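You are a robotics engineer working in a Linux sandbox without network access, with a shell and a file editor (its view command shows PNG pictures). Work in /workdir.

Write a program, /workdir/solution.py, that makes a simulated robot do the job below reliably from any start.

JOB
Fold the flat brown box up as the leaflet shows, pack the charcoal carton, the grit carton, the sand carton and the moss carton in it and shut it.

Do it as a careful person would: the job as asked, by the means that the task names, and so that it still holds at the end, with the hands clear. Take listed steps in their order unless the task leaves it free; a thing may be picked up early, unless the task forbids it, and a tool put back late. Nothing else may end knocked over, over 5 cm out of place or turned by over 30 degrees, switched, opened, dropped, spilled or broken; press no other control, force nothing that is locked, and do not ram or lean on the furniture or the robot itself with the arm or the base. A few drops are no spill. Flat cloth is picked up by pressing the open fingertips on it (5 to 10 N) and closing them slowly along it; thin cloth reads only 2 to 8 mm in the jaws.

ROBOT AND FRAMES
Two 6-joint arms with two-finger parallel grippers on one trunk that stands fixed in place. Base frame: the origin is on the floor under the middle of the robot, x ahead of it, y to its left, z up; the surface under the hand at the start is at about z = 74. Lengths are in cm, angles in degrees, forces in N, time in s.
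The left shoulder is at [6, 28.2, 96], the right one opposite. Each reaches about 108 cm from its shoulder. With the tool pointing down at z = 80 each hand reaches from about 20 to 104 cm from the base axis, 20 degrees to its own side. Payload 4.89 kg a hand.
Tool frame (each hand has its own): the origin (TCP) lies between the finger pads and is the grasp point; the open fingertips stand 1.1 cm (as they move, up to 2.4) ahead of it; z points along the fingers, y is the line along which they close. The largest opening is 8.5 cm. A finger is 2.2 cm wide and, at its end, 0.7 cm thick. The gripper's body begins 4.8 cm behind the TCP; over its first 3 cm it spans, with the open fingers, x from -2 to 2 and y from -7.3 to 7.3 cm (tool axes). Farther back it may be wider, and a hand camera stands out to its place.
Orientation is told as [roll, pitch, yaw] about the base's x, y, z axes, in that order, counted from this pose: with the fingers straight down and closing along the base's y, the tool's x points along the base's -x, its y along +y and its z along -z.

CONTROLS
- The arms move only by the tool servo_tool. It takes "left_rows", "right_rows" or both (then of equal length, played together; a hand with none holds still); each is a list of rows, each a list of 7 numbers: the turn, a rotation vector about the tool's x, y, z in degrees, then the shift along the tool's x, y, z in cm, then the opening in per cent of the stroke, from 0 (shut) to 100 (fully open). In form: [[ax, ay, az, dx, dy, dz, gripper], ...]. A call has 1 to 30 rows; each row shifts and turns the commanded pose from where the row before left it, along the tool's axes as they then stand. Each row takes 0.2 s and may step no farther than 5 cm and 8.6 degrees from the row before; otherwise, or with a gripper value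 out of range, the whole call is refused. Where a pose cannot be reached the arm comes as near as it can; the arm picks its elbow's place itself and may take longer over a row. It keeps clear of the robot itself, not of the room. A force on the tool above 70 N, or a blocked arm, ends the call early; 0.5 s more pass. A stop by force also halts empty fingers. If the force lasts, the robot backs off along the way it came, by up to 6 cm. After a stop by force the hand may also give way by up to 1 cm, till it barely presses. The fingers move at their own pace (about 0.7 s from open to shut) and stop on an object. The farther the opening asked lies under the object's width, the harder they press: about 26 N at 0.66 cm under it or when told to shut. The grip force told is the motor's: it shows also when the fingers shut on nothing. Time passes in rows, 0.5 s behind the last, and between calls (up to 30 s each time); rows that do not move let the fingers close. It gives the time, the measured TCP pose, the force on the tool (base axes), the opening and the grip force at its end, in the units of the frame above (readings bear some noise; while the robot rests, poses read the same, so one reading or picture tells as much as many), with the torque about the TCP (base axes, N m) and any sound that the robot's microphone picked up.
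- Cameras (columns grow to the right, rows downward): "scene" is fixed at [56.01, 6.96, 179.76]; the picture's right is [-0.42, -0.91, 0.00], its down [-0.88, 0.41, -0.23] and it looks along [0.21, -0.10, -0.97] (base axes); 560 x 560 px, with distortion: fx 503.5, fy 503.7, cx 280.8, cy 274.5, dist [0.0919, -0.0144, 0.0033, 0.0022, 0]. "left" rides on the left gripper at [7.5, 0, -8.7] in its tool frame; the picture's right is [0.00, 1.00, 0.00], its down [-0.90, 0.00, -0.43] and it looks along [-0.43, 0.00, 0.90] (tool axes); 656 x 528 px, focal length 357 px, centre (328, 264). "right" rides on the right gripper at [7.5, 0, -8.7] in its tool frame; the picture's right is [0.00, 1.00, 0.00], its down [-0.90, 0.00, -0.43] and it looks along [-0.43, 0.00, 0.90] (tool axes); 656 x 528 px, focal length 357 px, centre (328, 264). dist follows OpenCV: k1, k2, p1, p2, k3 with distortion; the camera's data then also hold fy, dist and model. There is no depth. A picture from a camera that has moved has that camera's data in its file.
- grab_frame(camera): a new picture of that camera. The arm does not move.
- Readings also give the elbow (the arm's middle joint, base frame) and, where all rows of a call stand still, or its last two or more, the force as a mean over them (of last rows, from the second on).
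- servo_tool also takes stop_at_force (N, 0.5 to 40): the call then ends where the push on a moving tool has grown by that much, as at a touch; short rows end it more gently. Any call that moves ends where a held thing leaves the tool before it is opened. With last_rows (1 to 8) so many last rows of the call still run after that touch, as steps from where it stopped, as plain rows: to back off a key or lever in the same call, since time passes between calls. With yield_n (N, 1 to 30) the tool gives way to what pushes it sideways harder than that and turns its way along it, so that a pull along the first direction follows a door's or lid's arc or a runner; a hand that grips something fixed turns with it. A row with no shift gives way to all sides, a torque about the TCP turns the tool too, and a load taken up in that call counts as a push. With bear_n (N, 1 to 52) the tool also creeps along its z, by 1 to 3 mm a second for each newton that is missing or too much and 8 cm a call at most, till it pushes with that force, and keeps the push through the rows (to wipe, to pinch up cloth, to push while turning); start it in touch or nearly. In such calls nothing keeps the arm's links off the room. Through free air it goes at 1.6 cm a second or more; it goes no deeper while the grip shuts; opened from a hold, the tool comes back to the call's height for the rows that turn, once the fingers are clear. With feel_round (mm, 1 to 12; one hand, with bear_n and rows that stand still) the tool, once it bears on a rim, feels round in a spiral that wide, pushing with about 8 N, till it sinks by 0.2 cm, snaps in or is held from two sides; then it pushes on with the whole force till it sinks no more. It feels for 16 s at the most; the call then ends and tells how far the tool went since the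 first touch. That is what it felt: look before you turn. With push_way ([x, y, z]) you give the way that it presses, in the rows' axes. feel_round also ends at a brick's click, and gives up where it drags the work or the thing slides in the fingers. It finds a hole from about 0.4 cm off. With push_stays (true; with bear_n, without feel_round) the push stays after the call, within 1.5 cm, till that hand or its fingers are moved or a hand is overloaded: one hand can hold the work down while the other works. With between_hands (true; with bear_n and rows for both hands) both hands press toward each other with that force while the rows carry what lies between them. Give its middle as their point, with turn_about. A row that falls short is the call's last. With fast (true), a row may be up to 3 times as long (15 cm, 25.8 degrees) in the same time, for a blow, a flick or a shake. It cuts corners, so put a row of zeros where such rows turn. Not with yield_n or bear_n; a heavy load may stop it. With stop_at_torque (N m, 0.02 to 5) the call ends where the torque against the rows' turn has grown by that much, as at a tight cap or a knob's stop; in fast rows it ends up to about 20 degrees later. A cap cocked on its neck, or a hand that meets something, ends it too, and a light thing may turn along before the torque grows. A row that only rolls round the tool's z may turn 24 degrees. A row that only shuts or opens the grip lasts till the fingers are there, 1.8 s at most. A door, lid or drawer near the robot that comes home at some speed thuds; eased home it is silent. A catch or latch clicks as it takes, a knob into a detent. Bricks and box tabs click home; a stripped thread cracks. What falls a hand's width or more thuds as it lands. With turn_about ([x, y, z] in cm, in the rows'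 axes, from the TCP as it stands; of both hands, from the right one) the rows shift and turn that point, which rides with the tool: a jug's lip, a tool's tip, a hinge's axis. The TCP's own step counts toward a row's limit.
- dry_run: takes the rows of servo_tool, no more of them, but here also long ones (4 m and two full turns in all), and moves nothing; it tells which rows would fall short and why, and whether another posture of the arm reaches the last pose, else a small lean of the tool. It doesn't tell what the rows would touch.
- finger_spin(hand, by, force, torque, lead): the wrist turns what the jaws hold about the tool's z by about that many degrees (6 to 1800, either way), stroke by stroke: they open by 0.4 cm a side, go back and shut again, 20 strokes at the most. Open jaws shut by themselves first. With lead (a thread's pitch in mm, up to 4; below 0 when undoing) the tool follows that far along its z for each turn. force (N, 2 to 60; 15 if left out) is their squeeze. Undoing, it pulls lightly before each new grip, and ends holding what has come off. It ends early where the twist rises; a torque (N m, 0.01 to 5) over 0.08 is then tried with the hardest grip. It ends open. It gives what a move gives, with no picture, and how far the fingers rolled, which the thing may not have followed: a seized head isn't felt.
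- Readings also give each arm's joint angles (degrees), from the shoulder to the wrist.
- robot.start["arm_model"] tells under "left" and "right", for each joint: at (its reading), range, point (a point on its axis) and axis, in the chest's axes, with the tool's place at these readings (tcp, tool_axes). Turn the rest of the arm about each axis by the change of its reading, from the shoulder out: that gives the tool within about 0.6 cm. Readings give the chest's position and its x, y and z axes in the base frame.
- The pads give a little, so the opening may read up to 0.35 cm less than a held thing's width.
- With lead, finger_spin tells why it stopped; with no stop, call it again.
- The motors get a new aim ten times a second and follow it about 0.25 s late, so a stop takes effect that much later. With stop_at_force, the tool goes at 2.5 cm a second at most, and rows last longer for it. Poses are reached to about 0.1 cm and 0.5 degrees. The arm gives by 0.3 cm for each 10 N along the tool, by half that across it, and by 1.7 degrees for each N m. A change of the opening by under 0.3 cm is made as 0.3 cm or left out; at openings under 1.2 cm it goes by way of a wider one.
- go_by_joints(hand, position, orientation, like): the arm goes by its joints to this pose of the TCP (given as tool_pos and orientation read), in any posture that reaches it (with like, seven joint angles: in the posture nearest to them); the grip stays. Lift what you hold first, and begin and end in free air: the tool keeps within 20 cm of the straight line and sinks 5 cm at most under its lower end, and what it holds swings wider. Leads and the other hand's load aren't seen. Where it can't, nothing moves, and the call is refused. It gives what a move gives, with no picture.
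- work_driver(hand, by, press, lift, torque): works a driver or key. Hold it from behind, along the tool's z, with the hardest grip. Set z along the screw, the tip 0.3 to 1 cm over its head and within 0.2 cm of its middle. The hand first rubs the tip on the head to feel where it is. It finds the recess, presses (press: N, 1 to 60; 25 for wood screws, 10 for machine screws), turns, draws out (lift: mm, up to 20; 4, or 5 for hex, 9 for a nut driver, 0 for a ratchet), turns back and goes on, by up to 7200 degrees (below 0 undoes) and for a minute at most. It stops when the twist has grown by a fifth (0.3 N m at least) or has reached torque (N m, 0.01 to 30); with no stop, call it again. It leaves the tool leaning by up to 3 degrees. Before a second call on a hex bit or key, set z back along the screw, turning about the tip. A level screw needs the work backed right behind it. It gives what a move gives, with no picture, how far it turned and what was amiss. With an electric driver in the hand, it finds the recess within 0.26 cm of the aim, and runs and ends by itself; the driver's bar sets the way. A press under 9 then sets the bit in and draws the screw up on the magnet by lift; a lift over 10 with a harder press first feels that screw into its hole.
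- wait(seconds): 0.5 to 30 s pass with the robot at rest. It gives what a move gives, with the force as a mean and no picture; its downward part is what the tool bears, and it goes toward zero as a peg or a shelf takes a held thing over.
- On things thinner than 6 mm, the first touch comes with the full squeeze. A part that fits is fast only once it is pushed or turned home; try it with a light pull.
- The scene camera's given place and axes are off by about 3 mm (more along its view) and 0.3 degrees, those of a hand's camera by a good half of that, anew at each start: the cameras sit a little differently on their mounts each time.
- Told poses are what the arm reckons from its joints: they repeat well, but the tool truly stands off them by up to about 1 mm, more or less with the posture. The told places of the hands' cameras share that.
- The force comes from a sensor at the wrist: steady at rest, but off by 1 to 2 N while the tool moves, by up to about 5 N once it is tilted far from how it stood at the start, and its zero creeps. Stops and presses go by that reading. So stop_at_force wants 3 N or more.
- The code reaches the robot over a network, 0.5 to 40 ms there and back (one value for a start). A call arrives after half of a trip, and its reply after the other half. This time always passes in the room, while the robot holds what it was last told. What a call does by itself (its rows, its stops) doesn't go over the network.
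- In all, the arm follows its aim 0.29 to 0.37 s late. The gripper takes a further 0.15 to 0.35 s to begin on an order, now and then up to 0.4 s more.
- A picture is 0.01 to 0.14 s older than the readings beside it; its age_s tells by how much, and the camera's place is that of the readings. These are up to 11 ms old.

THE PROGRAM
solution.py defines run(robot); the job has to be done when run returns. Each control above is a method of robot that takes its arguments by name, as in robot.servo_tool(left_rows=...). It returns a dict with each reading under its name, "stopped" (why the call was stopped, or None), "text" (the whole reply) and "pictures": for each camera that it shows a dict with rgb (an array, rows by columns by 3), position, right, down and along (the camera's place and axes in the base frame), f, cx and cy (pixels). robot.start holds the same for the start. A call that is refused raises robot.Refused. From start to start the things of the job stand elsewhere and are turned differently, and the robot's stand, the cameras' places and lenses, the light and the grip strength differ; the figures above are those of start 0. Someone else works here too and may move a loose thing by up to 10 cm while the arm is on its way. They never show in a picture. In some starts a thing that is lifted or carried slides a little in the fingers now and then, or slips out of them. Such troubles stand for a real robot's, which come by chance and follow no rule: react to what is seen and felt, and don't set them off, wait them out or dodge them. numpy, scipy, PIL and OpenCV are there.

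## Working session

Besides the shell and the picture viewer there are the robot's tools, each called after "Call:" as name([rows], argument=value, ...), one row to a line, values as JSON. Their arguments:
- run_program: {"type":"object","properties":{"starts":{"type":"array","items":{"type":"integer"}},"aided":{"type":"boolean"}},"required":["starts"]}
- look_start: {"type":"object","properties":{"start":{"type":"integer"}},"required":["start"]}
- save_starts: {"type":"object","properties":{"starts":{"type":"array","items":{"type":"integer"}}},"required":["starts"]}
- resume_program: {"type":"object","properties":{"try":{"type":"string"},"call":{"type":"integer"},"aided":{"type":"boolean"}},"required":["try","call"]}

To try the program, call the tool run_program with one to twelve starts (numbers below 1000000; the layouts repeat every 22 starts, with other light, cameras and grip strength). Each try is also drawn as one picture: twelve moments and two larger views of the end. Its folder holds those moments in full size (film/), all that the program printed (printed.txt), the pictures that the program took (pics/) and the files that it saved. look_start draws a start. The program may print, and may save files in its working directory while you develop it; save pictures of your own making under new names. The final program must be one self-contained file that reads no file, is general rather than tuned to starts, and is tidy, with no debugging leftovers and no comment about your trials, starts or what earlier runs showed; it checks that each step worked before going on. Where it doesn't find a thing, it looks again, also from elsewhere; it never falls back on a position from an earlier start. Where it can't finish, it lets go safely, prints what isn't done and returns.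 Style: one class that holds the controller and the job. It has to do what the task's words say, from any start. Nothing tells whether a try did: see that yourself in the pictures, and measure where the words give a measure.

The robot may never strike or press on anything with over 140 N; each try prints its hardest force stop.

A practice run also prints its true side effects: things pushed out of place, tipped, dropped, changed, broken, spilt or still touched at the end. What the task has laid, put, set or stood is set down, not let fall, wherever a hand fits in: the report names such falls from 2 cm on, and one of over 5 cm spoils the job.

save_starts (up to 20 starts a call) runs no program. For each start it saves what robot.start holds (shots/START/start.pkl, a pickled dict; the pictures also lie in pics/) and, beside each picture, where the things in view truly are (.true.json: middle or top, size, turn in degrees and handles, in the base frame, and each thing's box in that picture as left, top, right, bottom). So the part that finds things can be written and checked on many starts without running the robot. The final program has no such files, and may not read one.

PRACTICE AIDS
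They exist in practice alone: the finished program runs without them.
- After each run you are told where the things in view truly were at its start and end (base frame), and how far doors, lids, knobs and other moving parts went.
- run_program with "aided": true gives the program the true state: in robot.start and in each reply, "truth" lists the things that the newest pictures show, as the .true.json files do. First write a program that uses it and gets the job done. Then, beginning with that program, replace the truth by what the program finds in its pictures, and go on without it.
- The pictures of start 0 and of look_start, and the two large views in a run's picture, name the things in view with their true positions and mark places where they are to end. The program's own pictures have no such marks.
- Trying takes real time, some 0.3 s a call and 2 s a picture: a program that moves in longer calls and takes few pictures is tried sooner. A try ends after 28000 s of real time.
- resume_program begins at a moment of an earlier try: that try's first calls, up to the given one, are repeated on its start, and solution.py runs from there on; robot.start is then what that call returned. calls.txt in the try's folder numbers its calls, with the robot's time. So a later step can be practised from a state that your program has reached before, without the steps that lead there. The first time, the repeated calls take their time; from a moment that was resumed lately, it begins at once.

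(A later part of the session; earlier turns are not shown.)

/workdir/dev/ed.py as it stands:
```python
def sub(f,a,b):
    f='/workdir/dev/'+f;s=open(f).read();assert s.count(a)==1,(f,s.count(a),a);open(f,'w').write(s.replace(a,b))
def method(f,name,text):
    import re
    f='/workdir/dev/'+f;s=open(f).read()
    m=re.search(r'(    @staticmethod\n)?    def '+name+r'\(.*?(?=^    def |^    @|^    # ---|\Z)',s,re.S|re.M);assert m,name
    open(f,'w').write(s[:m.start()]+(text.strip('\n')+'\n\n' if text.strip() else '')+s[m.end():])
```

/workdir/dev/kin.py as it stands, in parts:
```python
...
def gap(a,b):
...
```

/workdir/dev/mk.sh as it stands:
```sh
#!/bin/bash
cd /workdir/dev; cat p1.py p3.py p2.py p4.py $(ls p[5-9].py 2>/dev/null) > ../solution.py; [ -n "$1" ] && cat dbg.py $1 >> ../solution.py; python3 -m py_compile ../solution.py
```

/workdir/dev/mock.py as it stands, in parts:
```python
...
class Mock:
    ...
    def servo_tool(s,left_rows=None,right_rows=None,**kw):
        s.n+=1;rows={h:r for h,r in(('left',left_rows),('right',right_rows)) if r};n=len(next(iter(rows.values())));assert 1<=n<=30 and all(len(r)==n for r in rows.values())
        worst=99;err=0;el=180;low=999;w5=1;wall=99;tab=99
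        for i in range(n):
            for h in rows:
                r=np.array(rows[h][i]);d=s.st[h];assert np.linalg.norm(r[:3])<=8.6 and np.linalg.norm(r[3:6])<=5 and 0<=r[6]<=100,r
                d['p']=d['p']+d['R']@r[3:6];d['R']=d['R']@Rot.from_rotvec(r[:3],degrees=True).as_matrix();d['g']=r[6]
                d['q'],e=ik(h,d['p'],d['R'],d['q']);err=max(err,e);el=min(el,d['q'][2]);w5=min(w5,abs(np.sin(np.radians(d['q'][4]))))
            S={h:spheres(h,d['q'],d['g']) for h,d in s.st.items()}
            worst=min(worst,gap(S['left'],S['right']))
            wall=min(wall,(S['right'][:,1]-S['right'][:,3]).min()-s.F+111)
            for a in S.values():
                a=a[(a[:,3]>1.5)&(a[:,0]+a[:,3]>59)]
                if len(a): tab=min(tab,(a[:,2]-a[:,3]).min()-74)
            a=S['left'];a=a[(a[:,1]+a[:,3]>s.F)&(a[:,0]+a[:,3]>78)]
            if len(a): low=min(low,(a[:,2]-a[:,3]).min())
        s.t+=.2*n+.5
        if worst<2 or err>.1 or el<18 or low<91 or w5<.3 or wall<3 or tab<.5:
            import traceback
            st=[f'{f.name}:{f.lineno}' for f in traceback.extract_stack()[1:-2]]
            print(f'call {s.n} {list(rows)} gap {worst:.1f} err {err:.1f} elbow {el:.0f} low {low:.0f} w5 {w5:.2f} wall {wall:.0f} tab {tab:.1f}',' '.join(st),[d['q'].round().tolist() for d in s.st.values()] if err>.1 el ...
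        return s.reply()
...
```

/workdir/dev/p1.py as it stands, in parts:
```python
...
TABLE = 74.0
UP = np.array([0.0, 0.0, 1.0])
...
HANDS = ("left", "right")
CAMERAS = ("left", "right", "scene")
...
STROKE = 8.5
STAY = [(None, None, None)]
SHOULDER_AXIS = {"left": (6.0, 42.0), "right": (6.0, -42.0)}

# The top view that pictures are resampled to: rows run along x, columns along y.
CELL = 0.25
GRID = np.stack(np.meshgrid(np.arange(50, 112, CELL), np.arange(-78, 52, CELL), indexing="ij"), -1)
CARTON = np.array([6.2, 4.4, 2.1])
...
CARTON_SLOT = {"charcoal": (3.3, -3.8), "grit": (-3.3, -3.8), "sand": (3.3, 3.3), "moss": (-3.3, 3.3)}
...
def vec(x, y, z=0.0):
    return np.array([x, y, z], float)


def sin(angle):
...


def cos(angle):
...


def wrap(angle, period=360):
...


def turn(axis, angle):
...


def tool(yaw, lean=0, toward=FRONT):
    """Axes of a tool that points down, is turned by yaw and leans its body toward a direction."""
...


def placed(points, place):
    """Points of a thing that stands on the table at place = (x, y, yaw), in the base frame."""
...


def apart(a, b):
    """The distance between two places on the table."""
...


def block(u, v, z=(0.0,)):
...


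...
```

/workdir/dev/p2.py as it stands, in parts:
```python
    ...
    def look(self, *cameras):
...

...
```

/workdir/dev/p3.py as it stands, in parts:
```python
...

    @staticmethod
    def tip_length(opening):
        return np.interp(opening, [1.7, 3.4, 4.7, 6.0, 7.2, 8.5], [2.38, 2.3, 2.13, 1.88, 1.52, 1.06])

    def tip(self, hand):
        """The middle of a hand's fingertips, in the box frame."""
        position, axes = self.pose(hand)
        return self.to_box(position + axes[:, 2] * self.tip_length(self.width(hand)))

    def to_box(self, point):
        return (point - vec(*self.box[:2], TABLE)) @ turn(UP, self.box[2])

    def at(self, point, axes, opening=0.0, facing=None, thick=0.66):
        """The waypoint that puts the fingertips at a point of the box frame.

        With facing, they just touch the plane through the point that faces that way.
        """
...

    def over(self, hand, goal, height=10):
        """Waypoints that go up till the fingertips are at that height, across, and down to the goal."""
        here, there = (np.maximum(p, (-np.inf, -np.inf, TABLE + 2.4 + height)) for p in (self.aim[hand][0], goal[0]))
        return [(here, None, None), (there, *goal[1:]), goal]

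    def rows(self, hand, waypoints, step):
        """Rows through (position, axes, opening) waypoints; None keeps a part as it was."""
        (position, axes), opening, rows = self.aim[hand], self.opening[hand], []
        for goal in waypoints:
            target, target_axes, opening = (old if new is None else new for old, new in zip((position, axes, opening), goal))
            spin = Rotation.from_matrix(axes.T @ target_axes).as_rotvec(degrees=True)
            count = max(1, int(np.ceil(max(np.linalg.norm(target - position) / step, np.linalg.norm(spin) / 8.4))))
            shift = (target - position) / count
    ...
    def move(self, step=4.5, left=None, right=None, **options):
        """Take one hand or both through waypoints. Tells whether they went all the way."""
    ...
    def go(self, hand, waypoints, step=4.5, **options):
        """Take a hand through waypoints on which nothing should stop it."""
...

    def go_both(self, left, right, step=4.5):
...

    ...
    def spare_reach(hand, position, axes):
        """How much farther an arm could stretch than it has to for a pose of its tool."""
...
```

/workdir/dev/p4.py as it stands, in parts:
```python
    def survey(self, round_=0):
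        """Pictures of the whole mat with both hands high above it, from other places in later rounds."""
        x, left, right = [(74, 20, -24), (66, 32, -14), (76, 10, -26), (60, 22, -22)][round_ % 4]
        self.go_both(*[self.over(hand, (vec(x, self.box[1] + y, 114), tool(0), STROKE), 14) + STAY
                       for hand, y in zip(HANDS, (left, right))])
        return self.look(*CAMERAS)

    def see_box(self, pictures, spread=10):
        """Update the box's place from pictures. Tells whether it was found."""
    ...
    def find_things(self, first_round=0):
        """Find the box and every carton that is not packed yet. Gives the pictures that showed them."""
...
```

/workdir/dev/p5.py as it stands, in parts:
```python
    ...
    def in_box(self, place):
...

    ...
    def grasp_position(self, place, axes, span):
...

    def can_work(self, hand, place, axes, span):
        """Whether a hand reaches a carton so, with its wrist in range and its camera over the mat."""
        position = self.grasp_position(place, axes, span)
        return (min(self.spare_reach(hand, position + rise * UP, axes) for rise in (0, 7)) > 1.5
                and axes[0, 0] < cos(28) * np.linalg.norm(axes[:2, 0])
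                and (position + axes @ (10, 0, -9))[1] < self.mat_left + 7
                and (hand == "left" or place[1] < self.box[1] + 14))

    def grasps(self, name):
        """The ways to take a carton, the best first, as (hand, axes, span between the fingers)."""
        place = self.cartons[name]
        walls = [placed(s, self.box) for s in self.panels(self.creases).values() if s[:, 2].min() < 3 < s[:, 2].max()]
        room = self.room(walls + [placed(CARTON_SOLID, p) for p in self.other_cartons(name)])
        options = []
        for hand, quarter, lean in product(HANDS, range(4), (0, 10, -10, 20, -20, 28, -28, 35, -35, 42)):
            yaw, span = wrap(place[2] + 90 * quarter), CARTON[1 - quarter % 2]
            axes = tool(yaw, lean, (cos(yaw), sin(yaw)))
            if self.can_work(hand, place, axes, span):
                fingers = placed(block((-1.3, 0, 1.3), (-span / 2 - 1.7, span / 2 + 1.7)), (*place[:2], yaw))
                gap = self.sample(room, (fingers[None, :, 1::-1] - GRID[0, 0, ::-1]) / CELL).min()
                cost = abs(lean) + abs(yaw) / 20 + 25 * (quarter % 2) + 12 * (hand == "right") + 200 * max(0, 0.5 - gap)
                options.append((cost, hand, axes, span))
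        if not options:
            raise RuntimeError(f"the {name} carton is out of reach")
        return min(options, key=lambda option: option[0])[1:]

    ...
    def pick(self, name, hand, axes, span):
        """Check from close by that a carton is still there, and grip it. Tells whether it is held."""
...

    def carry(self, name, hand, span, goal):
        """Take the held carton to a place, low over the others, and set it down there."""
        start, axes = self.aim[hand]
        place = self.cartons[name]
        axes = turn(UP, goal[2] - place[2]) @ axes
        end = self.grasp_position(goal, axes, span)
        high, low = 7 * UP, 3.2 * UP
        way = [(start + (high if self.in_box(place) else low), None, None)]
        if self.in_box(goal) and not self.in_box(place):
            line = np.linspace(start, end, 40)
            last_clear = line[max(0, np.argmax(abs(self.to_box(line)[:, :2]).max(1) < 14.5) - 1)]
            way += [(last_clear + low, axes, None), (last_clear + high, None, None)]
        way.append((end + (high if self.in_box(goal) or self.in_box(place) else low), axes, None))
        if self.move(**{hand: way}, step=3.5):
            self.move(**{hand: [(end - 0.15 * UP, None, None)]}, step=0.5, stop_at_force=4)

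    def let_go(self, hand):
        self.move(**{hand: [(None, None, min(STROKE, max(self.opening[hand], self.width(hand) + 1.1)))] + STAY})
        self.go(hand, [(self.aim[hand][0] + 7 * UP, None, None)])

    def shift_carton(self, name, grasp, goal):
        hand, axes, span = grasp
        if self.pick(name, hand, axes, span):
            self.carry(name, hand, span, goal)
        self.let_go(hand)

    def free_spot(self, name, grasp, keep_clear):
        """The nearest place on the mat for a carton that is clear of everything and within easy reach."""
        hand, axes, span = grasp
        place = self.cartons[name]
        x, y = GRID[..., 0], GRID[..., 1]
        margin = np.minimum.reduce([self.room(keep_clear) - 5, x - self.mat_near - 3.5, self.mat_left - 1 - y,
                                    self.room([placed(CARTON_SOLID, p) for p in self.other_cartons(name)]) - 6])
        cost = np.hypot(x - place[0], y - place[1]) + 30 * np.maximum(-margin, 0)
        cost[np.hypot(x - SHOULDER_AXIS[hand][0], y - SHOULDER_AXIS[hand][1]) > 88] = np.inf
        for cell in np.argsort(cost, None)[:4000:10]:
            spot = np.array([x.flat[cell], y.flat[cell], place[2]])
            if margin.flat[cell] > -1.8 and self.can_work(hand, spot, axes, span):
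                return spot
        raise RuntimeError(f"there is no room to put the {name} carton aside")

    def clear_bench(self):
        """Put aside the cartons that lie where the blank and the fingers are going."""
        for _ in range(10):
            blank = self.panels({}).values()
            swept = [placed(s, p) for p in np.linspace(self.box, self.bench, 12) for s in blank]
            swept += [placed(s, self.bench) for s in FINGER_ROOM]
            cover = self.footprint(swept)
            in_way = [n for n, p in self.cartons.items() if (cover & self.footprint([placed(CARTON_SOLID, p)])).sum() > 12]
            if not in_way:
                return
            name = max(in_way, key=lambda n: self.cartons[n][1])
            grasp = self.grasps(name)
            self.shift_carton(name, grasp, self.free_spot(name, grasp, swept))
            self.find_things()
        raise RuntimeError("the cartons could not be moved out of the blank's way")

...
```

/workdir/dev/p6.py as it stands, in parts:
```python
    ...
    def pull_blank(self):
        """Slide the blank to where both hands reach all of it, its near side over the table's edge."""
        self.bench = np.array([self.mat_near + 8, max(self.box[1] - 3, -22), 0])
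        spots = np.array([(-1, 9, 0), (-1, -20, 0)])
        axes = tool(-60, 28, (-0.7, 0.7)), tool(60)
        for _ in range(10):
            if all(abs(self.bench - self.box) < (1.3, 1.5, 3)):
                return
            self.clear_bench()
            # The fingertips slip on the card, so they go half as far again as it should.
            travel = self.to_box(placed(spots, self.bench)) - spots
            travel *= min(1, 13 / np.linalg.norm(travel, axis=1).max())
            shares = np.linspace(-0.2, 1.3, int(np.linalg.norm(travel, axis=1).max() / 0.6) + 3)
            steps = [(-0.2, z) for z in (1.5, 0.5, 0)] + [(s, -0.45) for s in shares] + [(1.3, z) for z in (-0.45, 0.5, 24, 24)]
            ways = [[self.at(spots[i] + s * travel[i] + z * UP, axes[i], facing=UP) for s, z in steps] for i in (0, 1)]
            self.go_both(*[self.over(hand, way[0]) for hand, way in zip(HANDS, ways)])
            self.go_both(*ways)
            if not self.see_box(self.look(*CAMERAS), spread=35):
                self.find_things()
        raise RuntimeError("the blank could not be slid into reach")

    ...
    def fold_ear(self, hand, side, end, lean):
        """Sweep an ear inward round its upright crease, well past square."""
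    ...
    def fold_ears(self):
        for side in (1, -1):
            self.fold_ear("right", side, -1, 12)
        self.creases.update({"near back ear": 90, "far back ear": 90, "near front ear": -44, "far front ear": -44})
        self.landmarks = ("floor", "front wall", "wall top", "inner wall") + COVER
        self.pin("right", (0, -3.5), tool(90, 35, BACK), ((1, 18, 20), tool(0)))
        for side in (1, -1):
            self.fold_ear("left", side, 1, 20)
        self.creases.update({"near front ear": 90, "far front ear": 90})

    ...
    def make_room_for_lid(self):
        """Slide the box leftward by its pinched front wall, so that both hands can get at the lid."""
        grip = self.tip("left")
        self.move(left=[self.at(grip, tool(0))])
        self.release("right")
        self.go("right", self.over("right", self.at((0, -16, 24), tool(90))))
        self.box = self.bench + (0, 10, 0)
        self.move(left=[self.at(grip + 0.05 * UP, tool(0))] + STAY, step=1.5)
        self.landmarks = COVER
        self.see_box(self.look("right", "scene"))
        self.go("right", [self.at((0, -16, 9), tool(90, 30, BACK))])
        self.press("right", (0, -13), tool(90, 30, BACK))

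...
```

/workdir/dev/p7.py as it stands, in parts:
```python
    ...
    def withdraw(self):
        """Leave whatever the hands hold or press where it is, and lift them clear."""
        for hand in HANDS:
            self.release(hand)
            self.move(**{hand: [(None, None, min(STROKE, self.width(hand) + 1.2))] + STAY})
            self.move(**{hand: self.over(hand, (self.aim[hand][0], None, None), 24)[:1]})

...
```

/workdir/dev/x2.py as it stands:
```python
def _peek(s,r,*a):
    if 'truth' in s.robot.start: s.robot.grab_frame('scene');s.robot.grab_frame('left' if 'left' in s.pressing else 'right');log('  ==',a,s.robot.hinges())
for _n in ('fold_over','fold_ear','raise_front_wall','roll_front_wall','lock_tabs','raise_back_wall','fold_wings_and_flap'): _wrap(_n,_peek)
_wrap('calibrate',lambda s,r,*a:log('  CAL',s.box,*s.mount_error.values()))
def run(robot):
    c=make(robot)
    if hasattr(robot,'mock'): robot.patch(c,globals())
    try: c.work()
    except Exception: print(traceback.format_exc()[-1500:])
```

```bash
cd /workdir/dev && python3 - <<'E'
from ed import *
sub('mock.py','worst<2 or','worst<1.5 or')
sub('mock.py',"extract_stack()[1:-2]]","extract_stack()[3:-3] if f.name!='wrapped']")
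method('p3.py','over','''
    def over(self, hand, goal, height=10):
        """Waypoints that go up till the fingertips are at that height, across, and down to the goal."""
        here, there = (self.within_reach(hand, vec(*position[:2], max(position[2], TABLE + 2.4 + height)), axes)
                       for position, axes in (self.aim[hand], goal[:2]))
        return [(here, None, None), (there, *goal[1:]), goal]

    def within_reach(self, hand, position, axes):
        """A position in free air, drawn toward the shoulder as far as the arm needs it to be."""
        inward = vec(*SHOULDER_AXIS[hand], position[2]) - position
        return position + inward / np.linalg.norm(inward) * 1.2 * max(0, 1.5 - self.spare_reach(hand, position, axes))
''')
method('p4.py','survey','''
    def survey(self, round_=0):
        """Pictures of the whole mat with both hands high above it, from other places in later rounds."""
        x, left, right = [(74, 20, -24), (66, 32, -14), (76, 10, -26), (60, 22, -22)][round_ % 4]
        spots = [self.within_reach(hand, vec(x, self.box[1] + y, 114), tool(0)) for hand, y in zip(HANDS, (left, right))]
        self.go_both(*[self.over(hand, (spot, tool(0), STROKE), 14) + STAY for hand, spot in zip(HANDS, spots)])
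        return self.look(*CAMERAS)
''')
sub('p7.py','self.over(hand, (self.aim[hand][0], None, None), 24)[:1]','self.over(hand, self.aim[hand], 24)[:1]')
sub('p5.py','''the best first, as (hand, axes, span between the fingers)."""''','''each as its cost and (hand, axes, span between the fingers)."""''')
sub('p5.py','options.append((cost, hand, axes, span))','options.append((cost, (hand, axes, span)))')
sub('p5.py','return min(options, key=lambda option: option[0])[1:]','return sorted(options, key=lambda option: option[0])')
sub('p5.py','''            grasp = self.grasps(name)
''','''            _, grasp = self.grasps(name)[0]
''')
method('p5.py','pack','''
    def plan_packing(self, name):
        """The grasp and the goal of a carton's next move: its place in the box, or a handier spot outside."""
        place, slot, options = self.cartons[name], self.slot(name), self.grasps(name)
        twist = wrap(slot[2] - place[2], 180)
        for (cost, (hand, axes, span)), by in product(options, (twist, wrap(twist + 180))):
            handy = cost < options[0][0] + 40 and span == CARTON[1] and axes[2, 2] < -cos(21)
            if handy and self.can_work(hand, slot, turn(UP, by) @ axes, span):
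                return (hand, axes, span), np.array([*slot[:2], place[2] + by])
        return options[0][1], self.free_spot(name, options[0][1], [placed(block((-12, 12), (-35, 12)), self.box)])

    def pack(self):
        """Lay the cartons in the box, two by two, and look after each move whether it lies right."""
        self.find_things()
        for name in CARTON_SLOT:
            for attempt in range(8):
                place, slot = self.cartons[name], self.slot(name)
                if apart(place, slot) < 0.9 and abs(wrap(slot[2] - place[2], 180)) < 12:
                    break
                self.shift_carton(name, *self.plan_packing(name))
                self.find_things(max(0, attempt - 1))
            else:
                raise RuntimeError(f"the {name} carton could not be laid in the box")
            self.packed.append(name)
            del self.cartons[name]
''')
sub('p6.py','''        self.bench = np.array([self.mat_near + 8, max(self.box[1] - 3, -22), 0])
''','''        x = self.mat_near + 7
        left_hand_limit = max(-22, -22 + 0.7 * (x - 69))
        self.bench = np.array([x, max(self.box[1] - 3, left_hand_limit), 0])
''')
sub('p6.py','self.box = self.bench + (0, 10, 0)','self.box = self.bench + (0.7, 10, 0)')
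sub('p6.py','self.fold_ear("left", side, 1, 20)','self.fold_ear("left", side, 1, 24)')
sub('p5.py','''        axes = turn(UP, goal[2] - place[2]) @ axes
        end =''','''        axes = turn(UP, goal[2] - place[2]) @ axes
        end =''')
E
./mk.sh x2.py; for n in $(seq 0 21); do echo $n; done | xargs -P2 -I{} sh -c 'python3 mock.py {} > /tmp/mock_{}.txt 2>&1'; for n in $(seq 0 21); do grep -v "The box is" /tmp/mock_$n.txt | cut -c1-190 | tail -5; done
```

```text
0 calls 160 t 372 ch:l0 gr:l-20L>(89,14) gr:l0 sa:l0 mo:l0
call 132 ['left'] gap 43.5 err 0.0 elbow 23 low 89 w5 0.89 wall 27 tab 3.8 pack:672 shift:60 shift_carton:619 pick:592 
call 133 ['left'] gap 44.3 err 0.0 elbow 23 low 89 w5 0.89 wall 27 tab 3.8 pack:672 shift:60 shift_carton:619 pick:594 
1 calls 157 t 366 ch:l0 gr:l0 sa:l0 mo:l-35>(88,10) mo:l0
2 calls 169 t 390 gr:l0>(67,7) ch:l0 gr:l0 sa:l-35>(85,4) sa:l0 mo:l-20
3 calls 160 t 375 mo:l0>(69,7) ch:l0 gr:l0 sa:l0 mo:l0
call 135 ['left'] gap 36.3 err 0.0 elbow 33 low 89 w5 1.00 wall 31 tab 3.7 pack:672 shift:60 shift_carton:619 pick:592 
call 136 ['left'] gap 37.0 err 0.0 elbow 33 low 89 w5 1.00 wall 31 tab 3.7 pack:672 shift:60 shift_carton:619 pick:594 
4 calls 160 t 372 ch:l0 gr:r-20 sa:l0 mo:l-28L>(88,11) mo:l0
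5 calls 160 t 376 gr:l0>(66,7) ch:l0 gr:l0 sa:l0 mo:l0
6 calls 151 t 361 ch:l0 gr:l0 sa:l0 mo:l-20
7 calls 169 t 389 ch:l0>(74,10) ch:l0 gr:l0 sa:l-10L>(88,11) sa:l0 mo:l0
8 calls 151 t 361 ch:l0 gr:l0 sa:l-20 mo:l0
9 calls 160 t 375 sa:l0>(67,7) ch:l0 gr:l0 sa:l0 mo:l0
10 calls 160 t 372 ch:l0 gr:l0 sa:l0 mo:l-20L>(91,19) mo:l0
call 136 ['left'] gap 11.5 err 0.0 elbow 14 low 999 w5 0.98 wall 33 tab 7.4 pack:672 shift:60 shift_carton:620 carry:610 
call 145 ['right'] gap -0.3 err 0.0 elbow 26 low 999 w5 0.94 wall 53 tab 7.3 pack:672 shift:60 shift_carton:620 carry:610 
11 calls 159 t 371 gr:l0>(65,7) ch:l0 gr:l0 sa:l-10 mo:r-20
12 calls 151 t 360 ch:l0 gr:l-10 sa:l0 mo:r-20
13 calls 151 t 361 ch:l0 gr:l0 sa:l-20 mo:l0
14 calls 160 t 375 ch:l0>(75,19) ch:l0 gr:l0 sa:l0 mo:l-20
call 125 ['left'] gap 42.2 err 0.0 elbow 59 low 86 w5 1.00 wall 33 tab 6.6 pack:672 shift:60 shift_carton:619 pick:591 go:207 
call 126 ['left'] gap 42.9 err 0.0 elbow 61 low 83 w5 1.00 wall 33 tab 4.1 pack:672 shift:60 shift_carton:619 pick:592 
call 143 ['left'] gap 46.6 err 0.0 elbow 31 low 89 w5 0.99 wall 33 tab 6.7 pack:672 shift:60 shift_carton:619 pick:591 go:207 
15 calls 160 t 375 ch:l0>(76,5) ch:l0 gr:l0 sa:l0 mo:l10
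call 117 ['left'] gap 38.2 err 0.0 elbow 26 low 90 w5 0.98 wall 31 tab 3.7 pack:672 shift:60 shift_carton:619 pick:592 
call 118 ['left'] gap 38.9 err 0.0 elbow 26 low 90 w5 0.98 wall 31 tab 3.7 pack:672 shift:60 shift_carton:619 pick:594 
16 calls 160 t 373 ch:l0 gr:l-28L>(76,19) gr:l0 sa:l0 mo:l0
17 calls 151 t 358 ch:l0 gr:l0 sa:l0 mo:l-20
call 128 ['left'] gap 7.5 err 2.2 elbow 2 low 999 w5 0.94 wall 28 tab 7.3 pack:672 shift:60 shift_carton:620 carry:610 [[30.0, 59.0, 44.0, 93.0, 107.0, 121.0], [-1.0, 26.0, 58.0, 84.0, 90.0,
call 135 ['left'] gap 38.3 err 0.0 elbow 32 low 90 w5 1.00 wall 28 tab 4.0 pack:672 shift:60 shift_carton:619 pick:592 
call 136 ['left'] gap 39.0 err 0.0 elbow 32 low 90 w5 1.00 wall 28 tab 4.0 pack:672 shift:60 shift_carton:619 pick:594 
18 calls 160 t 373 ch:l0 gr:l0 sa:l-20 mo:l-28>(91,19) mo:l0
19 calls 160 t 377 ch:l0>(85,20) ch:l0 gr:l0 sa:l0 mo:l0
20 calls 178 t 399 sa:l0>(73,7) ch:l0>(66,12) ch:l0 gr:l0 sa:l0 mo:l-10L>(88,10) mo:l0
call 127 ['left'] gap 54.3 err 0.0 elbow 26 low 88 w5 0.87 wall 28 tab 3.8 pack:672 shift:60 shift_carton:619 pick:594 
call 128 ['left'] gap 51.2 err 0.0 elbow 26 low 91 w5 0.87 wall 28 tab 7.0 pack:672 shift:60 shift_carton:620 carry:610 
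call 129 ['left'] gap 51.4 err 0.0 elbow 81 low 88 w5 0.87 wall 28 tab 3.7 pack:672 shift:60 shift_carton:620 carry:611 
call 130 ['left'] gap 52.8 err 0.0 elbow 81 low 88 w5 0.87 wall 28 tab 3.7 pack:672 shift:60 shift_carton:621 let_go:614 
21 calls 160 t 372 ch:l0 gr:l0 sa:l-35>(84,14) sa:l0 mo:l0
```

```bash
cd /workdir/dev && python3 - <<'E'
from ed import *
sub('mock.py','''            a=S['left'];a=a[(a[:,1]+a[:,3]>s.F)&(a[:,0]+a[:,3]>78)]
            if len(a): low=min(low,(a[:,2]-a[:,3]).min())
''','''            low=min(low,gap(S['left'],np.array([(x+5*(int(sys.argv[1]) in(4,7,16)),s.F+3.1,z,1) for x in(81.8,86.4,91,95.6) for z in range(75,90,2)])))
''')
sub('mock.py','low<91','low<2.5')
sub('mock.py','low {low:.0f}','post {low:.1f}')
method('p5.py','carry','''
    def carry(self, name, hand, span, goal):
        """Take the held carton to a place, no higher than it has to be, and set it down there."""
        start, axes = self.aim[hand]
        twist = goal[2] - self.cartons[name][2]
        end = self.grasp_position(goal, turn(UP, twist) @ axes, span)
        gate = end
        if self.in_box(goal) and not self.in_box(start):
            gate = end + (vec(0, 11) if hand == "left" else vec(8, 0))
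        track = np.vstack([np.linspace(start, gate, int(max(apart(start, gate) / 3, abs(twist) / 8)) + 2),
                           np.linspace(gate, end, 5)[1:]])
        twists = np.minimum(np.arange(len(track)) / (len(track) - 5), 1) * twist
        rises = np.interp(abs(self.to_box(track)[:, :2]).max(1), (14.5, 16), (7, 3.2))
        way = [(self.within_reach(hand, p + rise * UP, turn(UP, by) @ axes), turn(UP, by) @ axes, None)
               for p, rise, by in zip(track, rises, twists)]
        if self.move(**{hand: way}):
            self.move(**{hand: [(end - 0.15 * UP, None, None)]}, step=0.5, stop_at_force=4)
''')
method('p5.py','shift_carton','''
    def shift_carton(self, name, grasp, goal):
        hand, axes, span = grasp
        if hand == "right":
            self.go("left", [(self.aim["left"][0] + vec(0, 14), None, None)])
        if self.pick(name, hand, axes, span):
            self.carry(name, hand, span, goal)
        self.let_go(hand)
''')
E
cat > allmock.sh <<'E'
for n in $(seq 0 21); do echo $n; done | xargs -P2 -I{} sh -c 'python3 mock.py {} > /tmp/mock_{}.txt 2>&1'; for n in $(seq 0 21); do grep -v -E "The box is| calls " /tmp/mock_$n.txt | cut -c1-170 | tail -4 | sed "s/^/$n: /"; done
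E
./mk.sh x2.py; sh allmock.sh
```

```text
1: call 131 ['left'] gap 43.3 err 0.0 elbow 23 post 1.8 w5 0.89 wall 27 tab 6.3 pack:675 shift:59 shift_carton:622 pick:591 go:207 
1: call 132 ['left'] gap 43.5 err 0.0 elbow 23 post -0.4 w5 0.89 wall 27 tab 3.8 pack:675 shift:59 shift_carton:622 pick:592 
1: call 133 ['left'] gap 44.3 err 0.0 elbow 23 post -0.4 w5 0.89 wall 27 tab 3.8 pack:675 shift:59 shift_carton:622 pick:594 
1: call 134 ['left'] gap 43.0 err 0.0 elbow 23 post 2.3 w5 0.88 wall 27 tab 7.0 pack:675 shift:59 shift_carton:623 carry:611 
2: call 153 ['left'] gap 38.3 err 0.0 elbow 36 post 2.4 w5 1.00 wall 33 tab 4.1 pack:675 shift:59 shift_carton:622 pick:592 
2: call 154 ['left'] gap 38.9 err 0.0 elbow 37 post 2.4 w5 1.00 wall 33 tab 4.1 pack:675 shift:59 shift_carton:622 pick:594 
4: call 136 ['left'] gap 36.3 err 0.0 elbow 33 post 2.0 w5 1.00 wall 31 tab 3.7 pack:675 shift:59 shift_carton:622 pick:592 
4: call 137 ['left'] gap 37.0 err 0.0 elbow 33 post 2.0 w5 1.00 wall 31 tab 3.7 pack:675 shift:59 shift_carton:622 pick:594 
15: call 143 ['left'] gap 46.6 err 0.0 elbow 31 post 2.3 w5 0.99 wall 33 tab 6.7 pack:675 shift:59 shift_carton:622 pick:591 go:207 
15: call 144 ['left'] gap 47.5 err 0.0 elbow 32 post 2.3 w5 0.99 wall 33 tab 4.2 pack:675 shift:59 shift_carton:622 pick:592 
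15: call 145 ['left'] gap 48.1 err 0.0 elbow 33 post 2.3 w5 0.99 wall 33 tab 4.2 pack:675 shift:59 shift_carton:622 pick:594 
15: call 146 ['left'] gap 22.4 err 0.0 elbow 32 post 2.4 w5 0.99 wall 33 tab 7.4 pack:675 shift:59 shift_carton:623 carry:611 
16: call 117 ['left'] gap 38.2 err 0.0 elbow 26 post 0.9 w5 0.98 wall 31 tab 3.7 pack:675 shift:59 shift_carton:622 pick:592 
16: call 118 ['left'] gap 38.9 err 0.0 elbow 26 post 0.9 w5 0.98 wall 31 tab 3.7 pack:675 shift:59 shift_carton:622 pick:594 
18: call 135 ['left'] gap 38.3 err 0.0 elbow 32 post 1.5 w5 1.00 wall 28 tab 4.0 pack:675 shift:59 shift_carton:622 pick:592 
18: call 136 ['left'] gap 39.0 err 0.0 elbow 32 post 1.5 w5 1.00 wall 28 tab 4.0 pack:675 shift:59 shift_carton:622 pick:594 
21: call 124 ['left'] gap 28.7 err 0.0 elbow 38 post 1.4 w5 0.86 wall 28 tab 12.0 pack:675 shift:59 shift_carton:622 pick:584 go:207 
21: call 125 ['left'] gap 53.0 err 0.0 elbow 26 post 1.9 w5 0.87 wall 28 tab 6.3 pack:675 shift:59 shift_carton:622 pick:591 go:207 
21: call 126 ['left'] gap 53.3 err 0.0 elbow 26 post -0.5 w5 0.87 wall 28 tab 3.8 pack:675 shift:59 shift_carton:622 pick:592 
21: call 127 ['left'] gap 54.3 err 0.0 elbow 26 post -0.5 w5 0.87 wall 28 tab 3.8 pack:675 shift:59 shift_carton:622 pick:594 
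```

```bash
cd /workdir/dev && python3 - <<'E'
from ed import *
method('p3.py','spare_reach','''
    @staticmethod
    def forearm_end(hand, position, axes):
        """Where an arm's forearm ends for a pose of its tool."""
        wrist = position - 24.25 * axes[:, 2]
        x, y = wrist[:2] - SHOULDER[hand][:2]
        offset = 13.7 * np.sign(SHOULDER[hand][1])
        pan = np.degrees(np.arctan2(y, x) + np.arcsin(offset / np.hypot(x, y)))
        aside = vec(-sin(pan), cos(pan))
        link = np.cross(axes[:, 2], aside)
        return wrist - 10 * link / np.linalg.norm(link) + offset * aside

    def spare_reach(self, hand, position, axes):
        """How much farther an arm could stretch than it has to for a pose of its tool."""
        return 81.7 - np.linalg.norm(self.forearm_end(hand, position, axes) - SHOULDER[hand])
''')
sub('p1.py','SHOULDER_AXIS = {"left": (6.0, 42.0), "right": (6.0, -42.0)}','SHOULDER = {"left": (6.0, 42.0, 96.0), "right": (6.0, -42.0, 96.0)}')
sub('p3.py','vec(*SHOULDER_AXIS[hand], position[2])','vec(*SHOULDER[hand][:2], position[2])')
sub('p5.py','x - SHOULDER_AXIS[hand][0], y - SHOULDER_AXIS[hand][1]','x - SHOULDER[hand][0], y - SHOULDER[hand][1]')
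method('p5.py','can_work','''
    def can_work(self, hand, place, axes, span):
        """Whether a hand reaches a carton so, with its wrist in range and off the things beside the mat."""
        position = self.grasp_position(place, axes, span)
        parts = [(position + axes @ point, radius) for point, radius in HAND_PARTS]
        parts.append((self.forearm_end(hand, position, axes) + vec(0, 2), 4.5))
        return (min(self.spare_reach(hand, position + rise * UP, axes) for rise in (0, 7)) > 1.2
                and axes[0, 0] < cos(24) * np.linalg.norm(axes[:2, 0])
                and all(z - r > TABLE + (18 if y + r > self.mat_left + 8.5 else 2.8) for (_, y, z), r in parts)
                and (hand == "left" or place[1] < self.box[1] + 18))
''')
sub('p5.py','28, -28, 35, -35, 42))','28, -28, 35, -35, 42, 48))')
sub('p1.py','''
# The top view''','''# Balls round a hand's camera, finger links, body and wrist: (middle in the tool frame, radius).
HAND_PARTS = [((8, 0, -9.7), 2.5), ((0, 5.5, -7), 2), ((0, -5.5, -7), 2), ((0, 0, -14), 4.3), ((0, 0, -25), 4.5)]

# The top view''')
E
./mk.sh x2.py; sh allmock.sh; cat /tmp/mock_*.txt | grep " calls " | grep -E "[0-9]L?>" | cut -d' ' -f1,6-
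```

```text
0: Stopped because the grit carton is out of reach. Not done: packing the cartons, shutting the lid.
2: Stopped because there is no room to put the sand carton aside. Not done: packing the cartons, shutting the lid.
4: Stopped because the moss carton is out of reach. Not done: packing the cartons, shutting the lid.
10: Stopped because the moss carton is out of reach. Not done: packing the cartons, shutting the lid.
15: call 143 ['left'] gap 46.6 err 0.0 elbow 31 post 2.3 w5 0.99 wall 33 tab 6.7 pack:685 shift:59 shift_carton:632 pick:601 go:209 
15: call 144 ['left'] gap 47.5 err 0.0 elbow 32 post 2.3 w5 0.99 wall 33 tab 4.2 pack:685 shift:59 shift_carton:632 pick:602 
15: call 145 ['left'] gap 48.1 err 0.0 elbow 33 post 2.3 w5 0.99 wall 33 tab 4.2 pack:685 shift:59 shift_carton:632 pick:604 
15: call 146 ['left'] gap 22.4 err 0.0 elbow 32 post 2.4 w5 0.99 wall 33 tab 7.4 pack:685 shift:59 shift_carton:633 carry:621 
18: call 114 ['left', 'right'] gap -0.0 err 0.0 elbow 23 post 28.8 w5 0.96 wall 28 tab 14.4 pack:686 find_things:527 survey:492 go_both:213 
18: Stopped because the moss carton is out of reach. Not done: packing the cartons, shutting the lid.
21: call 124 ['left'] gap 19.6 err 0.0 elbow 4 post 12.2 w5 0.82 wall 28 tab 10.7 pack:685 shift:59 shift_carton:632 pick:594 go:209 
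1 ch:l0 gr:l0 sa:l0 mo:r42L>(86,-6) mo:l-10
11 gr:l0>(65,7) ch:l0 gr:l0 sa:l-10 mo:r-20
12 ch:l0 gr:l-10 sa:l0L>(76,14) sa:l0 mo:r-20
14 ch:l0>(75,19) ch:l0 gr:l0 sa:l0 mo:l-20
15 ch:l0>(76,5) ch:l0 gr:l10 sa:l0 mo:l10
16 ch:l0 gr:r48>(91,-20) gr:r0 sa:l0 mo:l0
19 ch:l0>(85,20) ch:l0 gr:l0 sa:l0 mo:l0
2 gr:l0>(67,7) ch:l0 gr:l0
20 sa:l0>(73,7) ch:l0>(66,12) ch:l0 gr:l0 sa:l0 mo:l-10L>(88,10) mo:l0
21 ch:l0 gr:l0 sa:l42L>(89,14) sa:l0 mo:l0
3 mo:l0>(69,7) ch:l0 gr:l0 sa:l0 mo:l0
5 gr:l0>(66,7) ch:l0 gr:l0 sa:l0 mo:l0
7 ch:l0>(74,10) ch:l0 gr:l0 sa:l-10L>(88,11) sa:l0 mo:l0
9 sa:l0>(67,7) ch:l0 gr:l0 sa:l0 mo:l0
```

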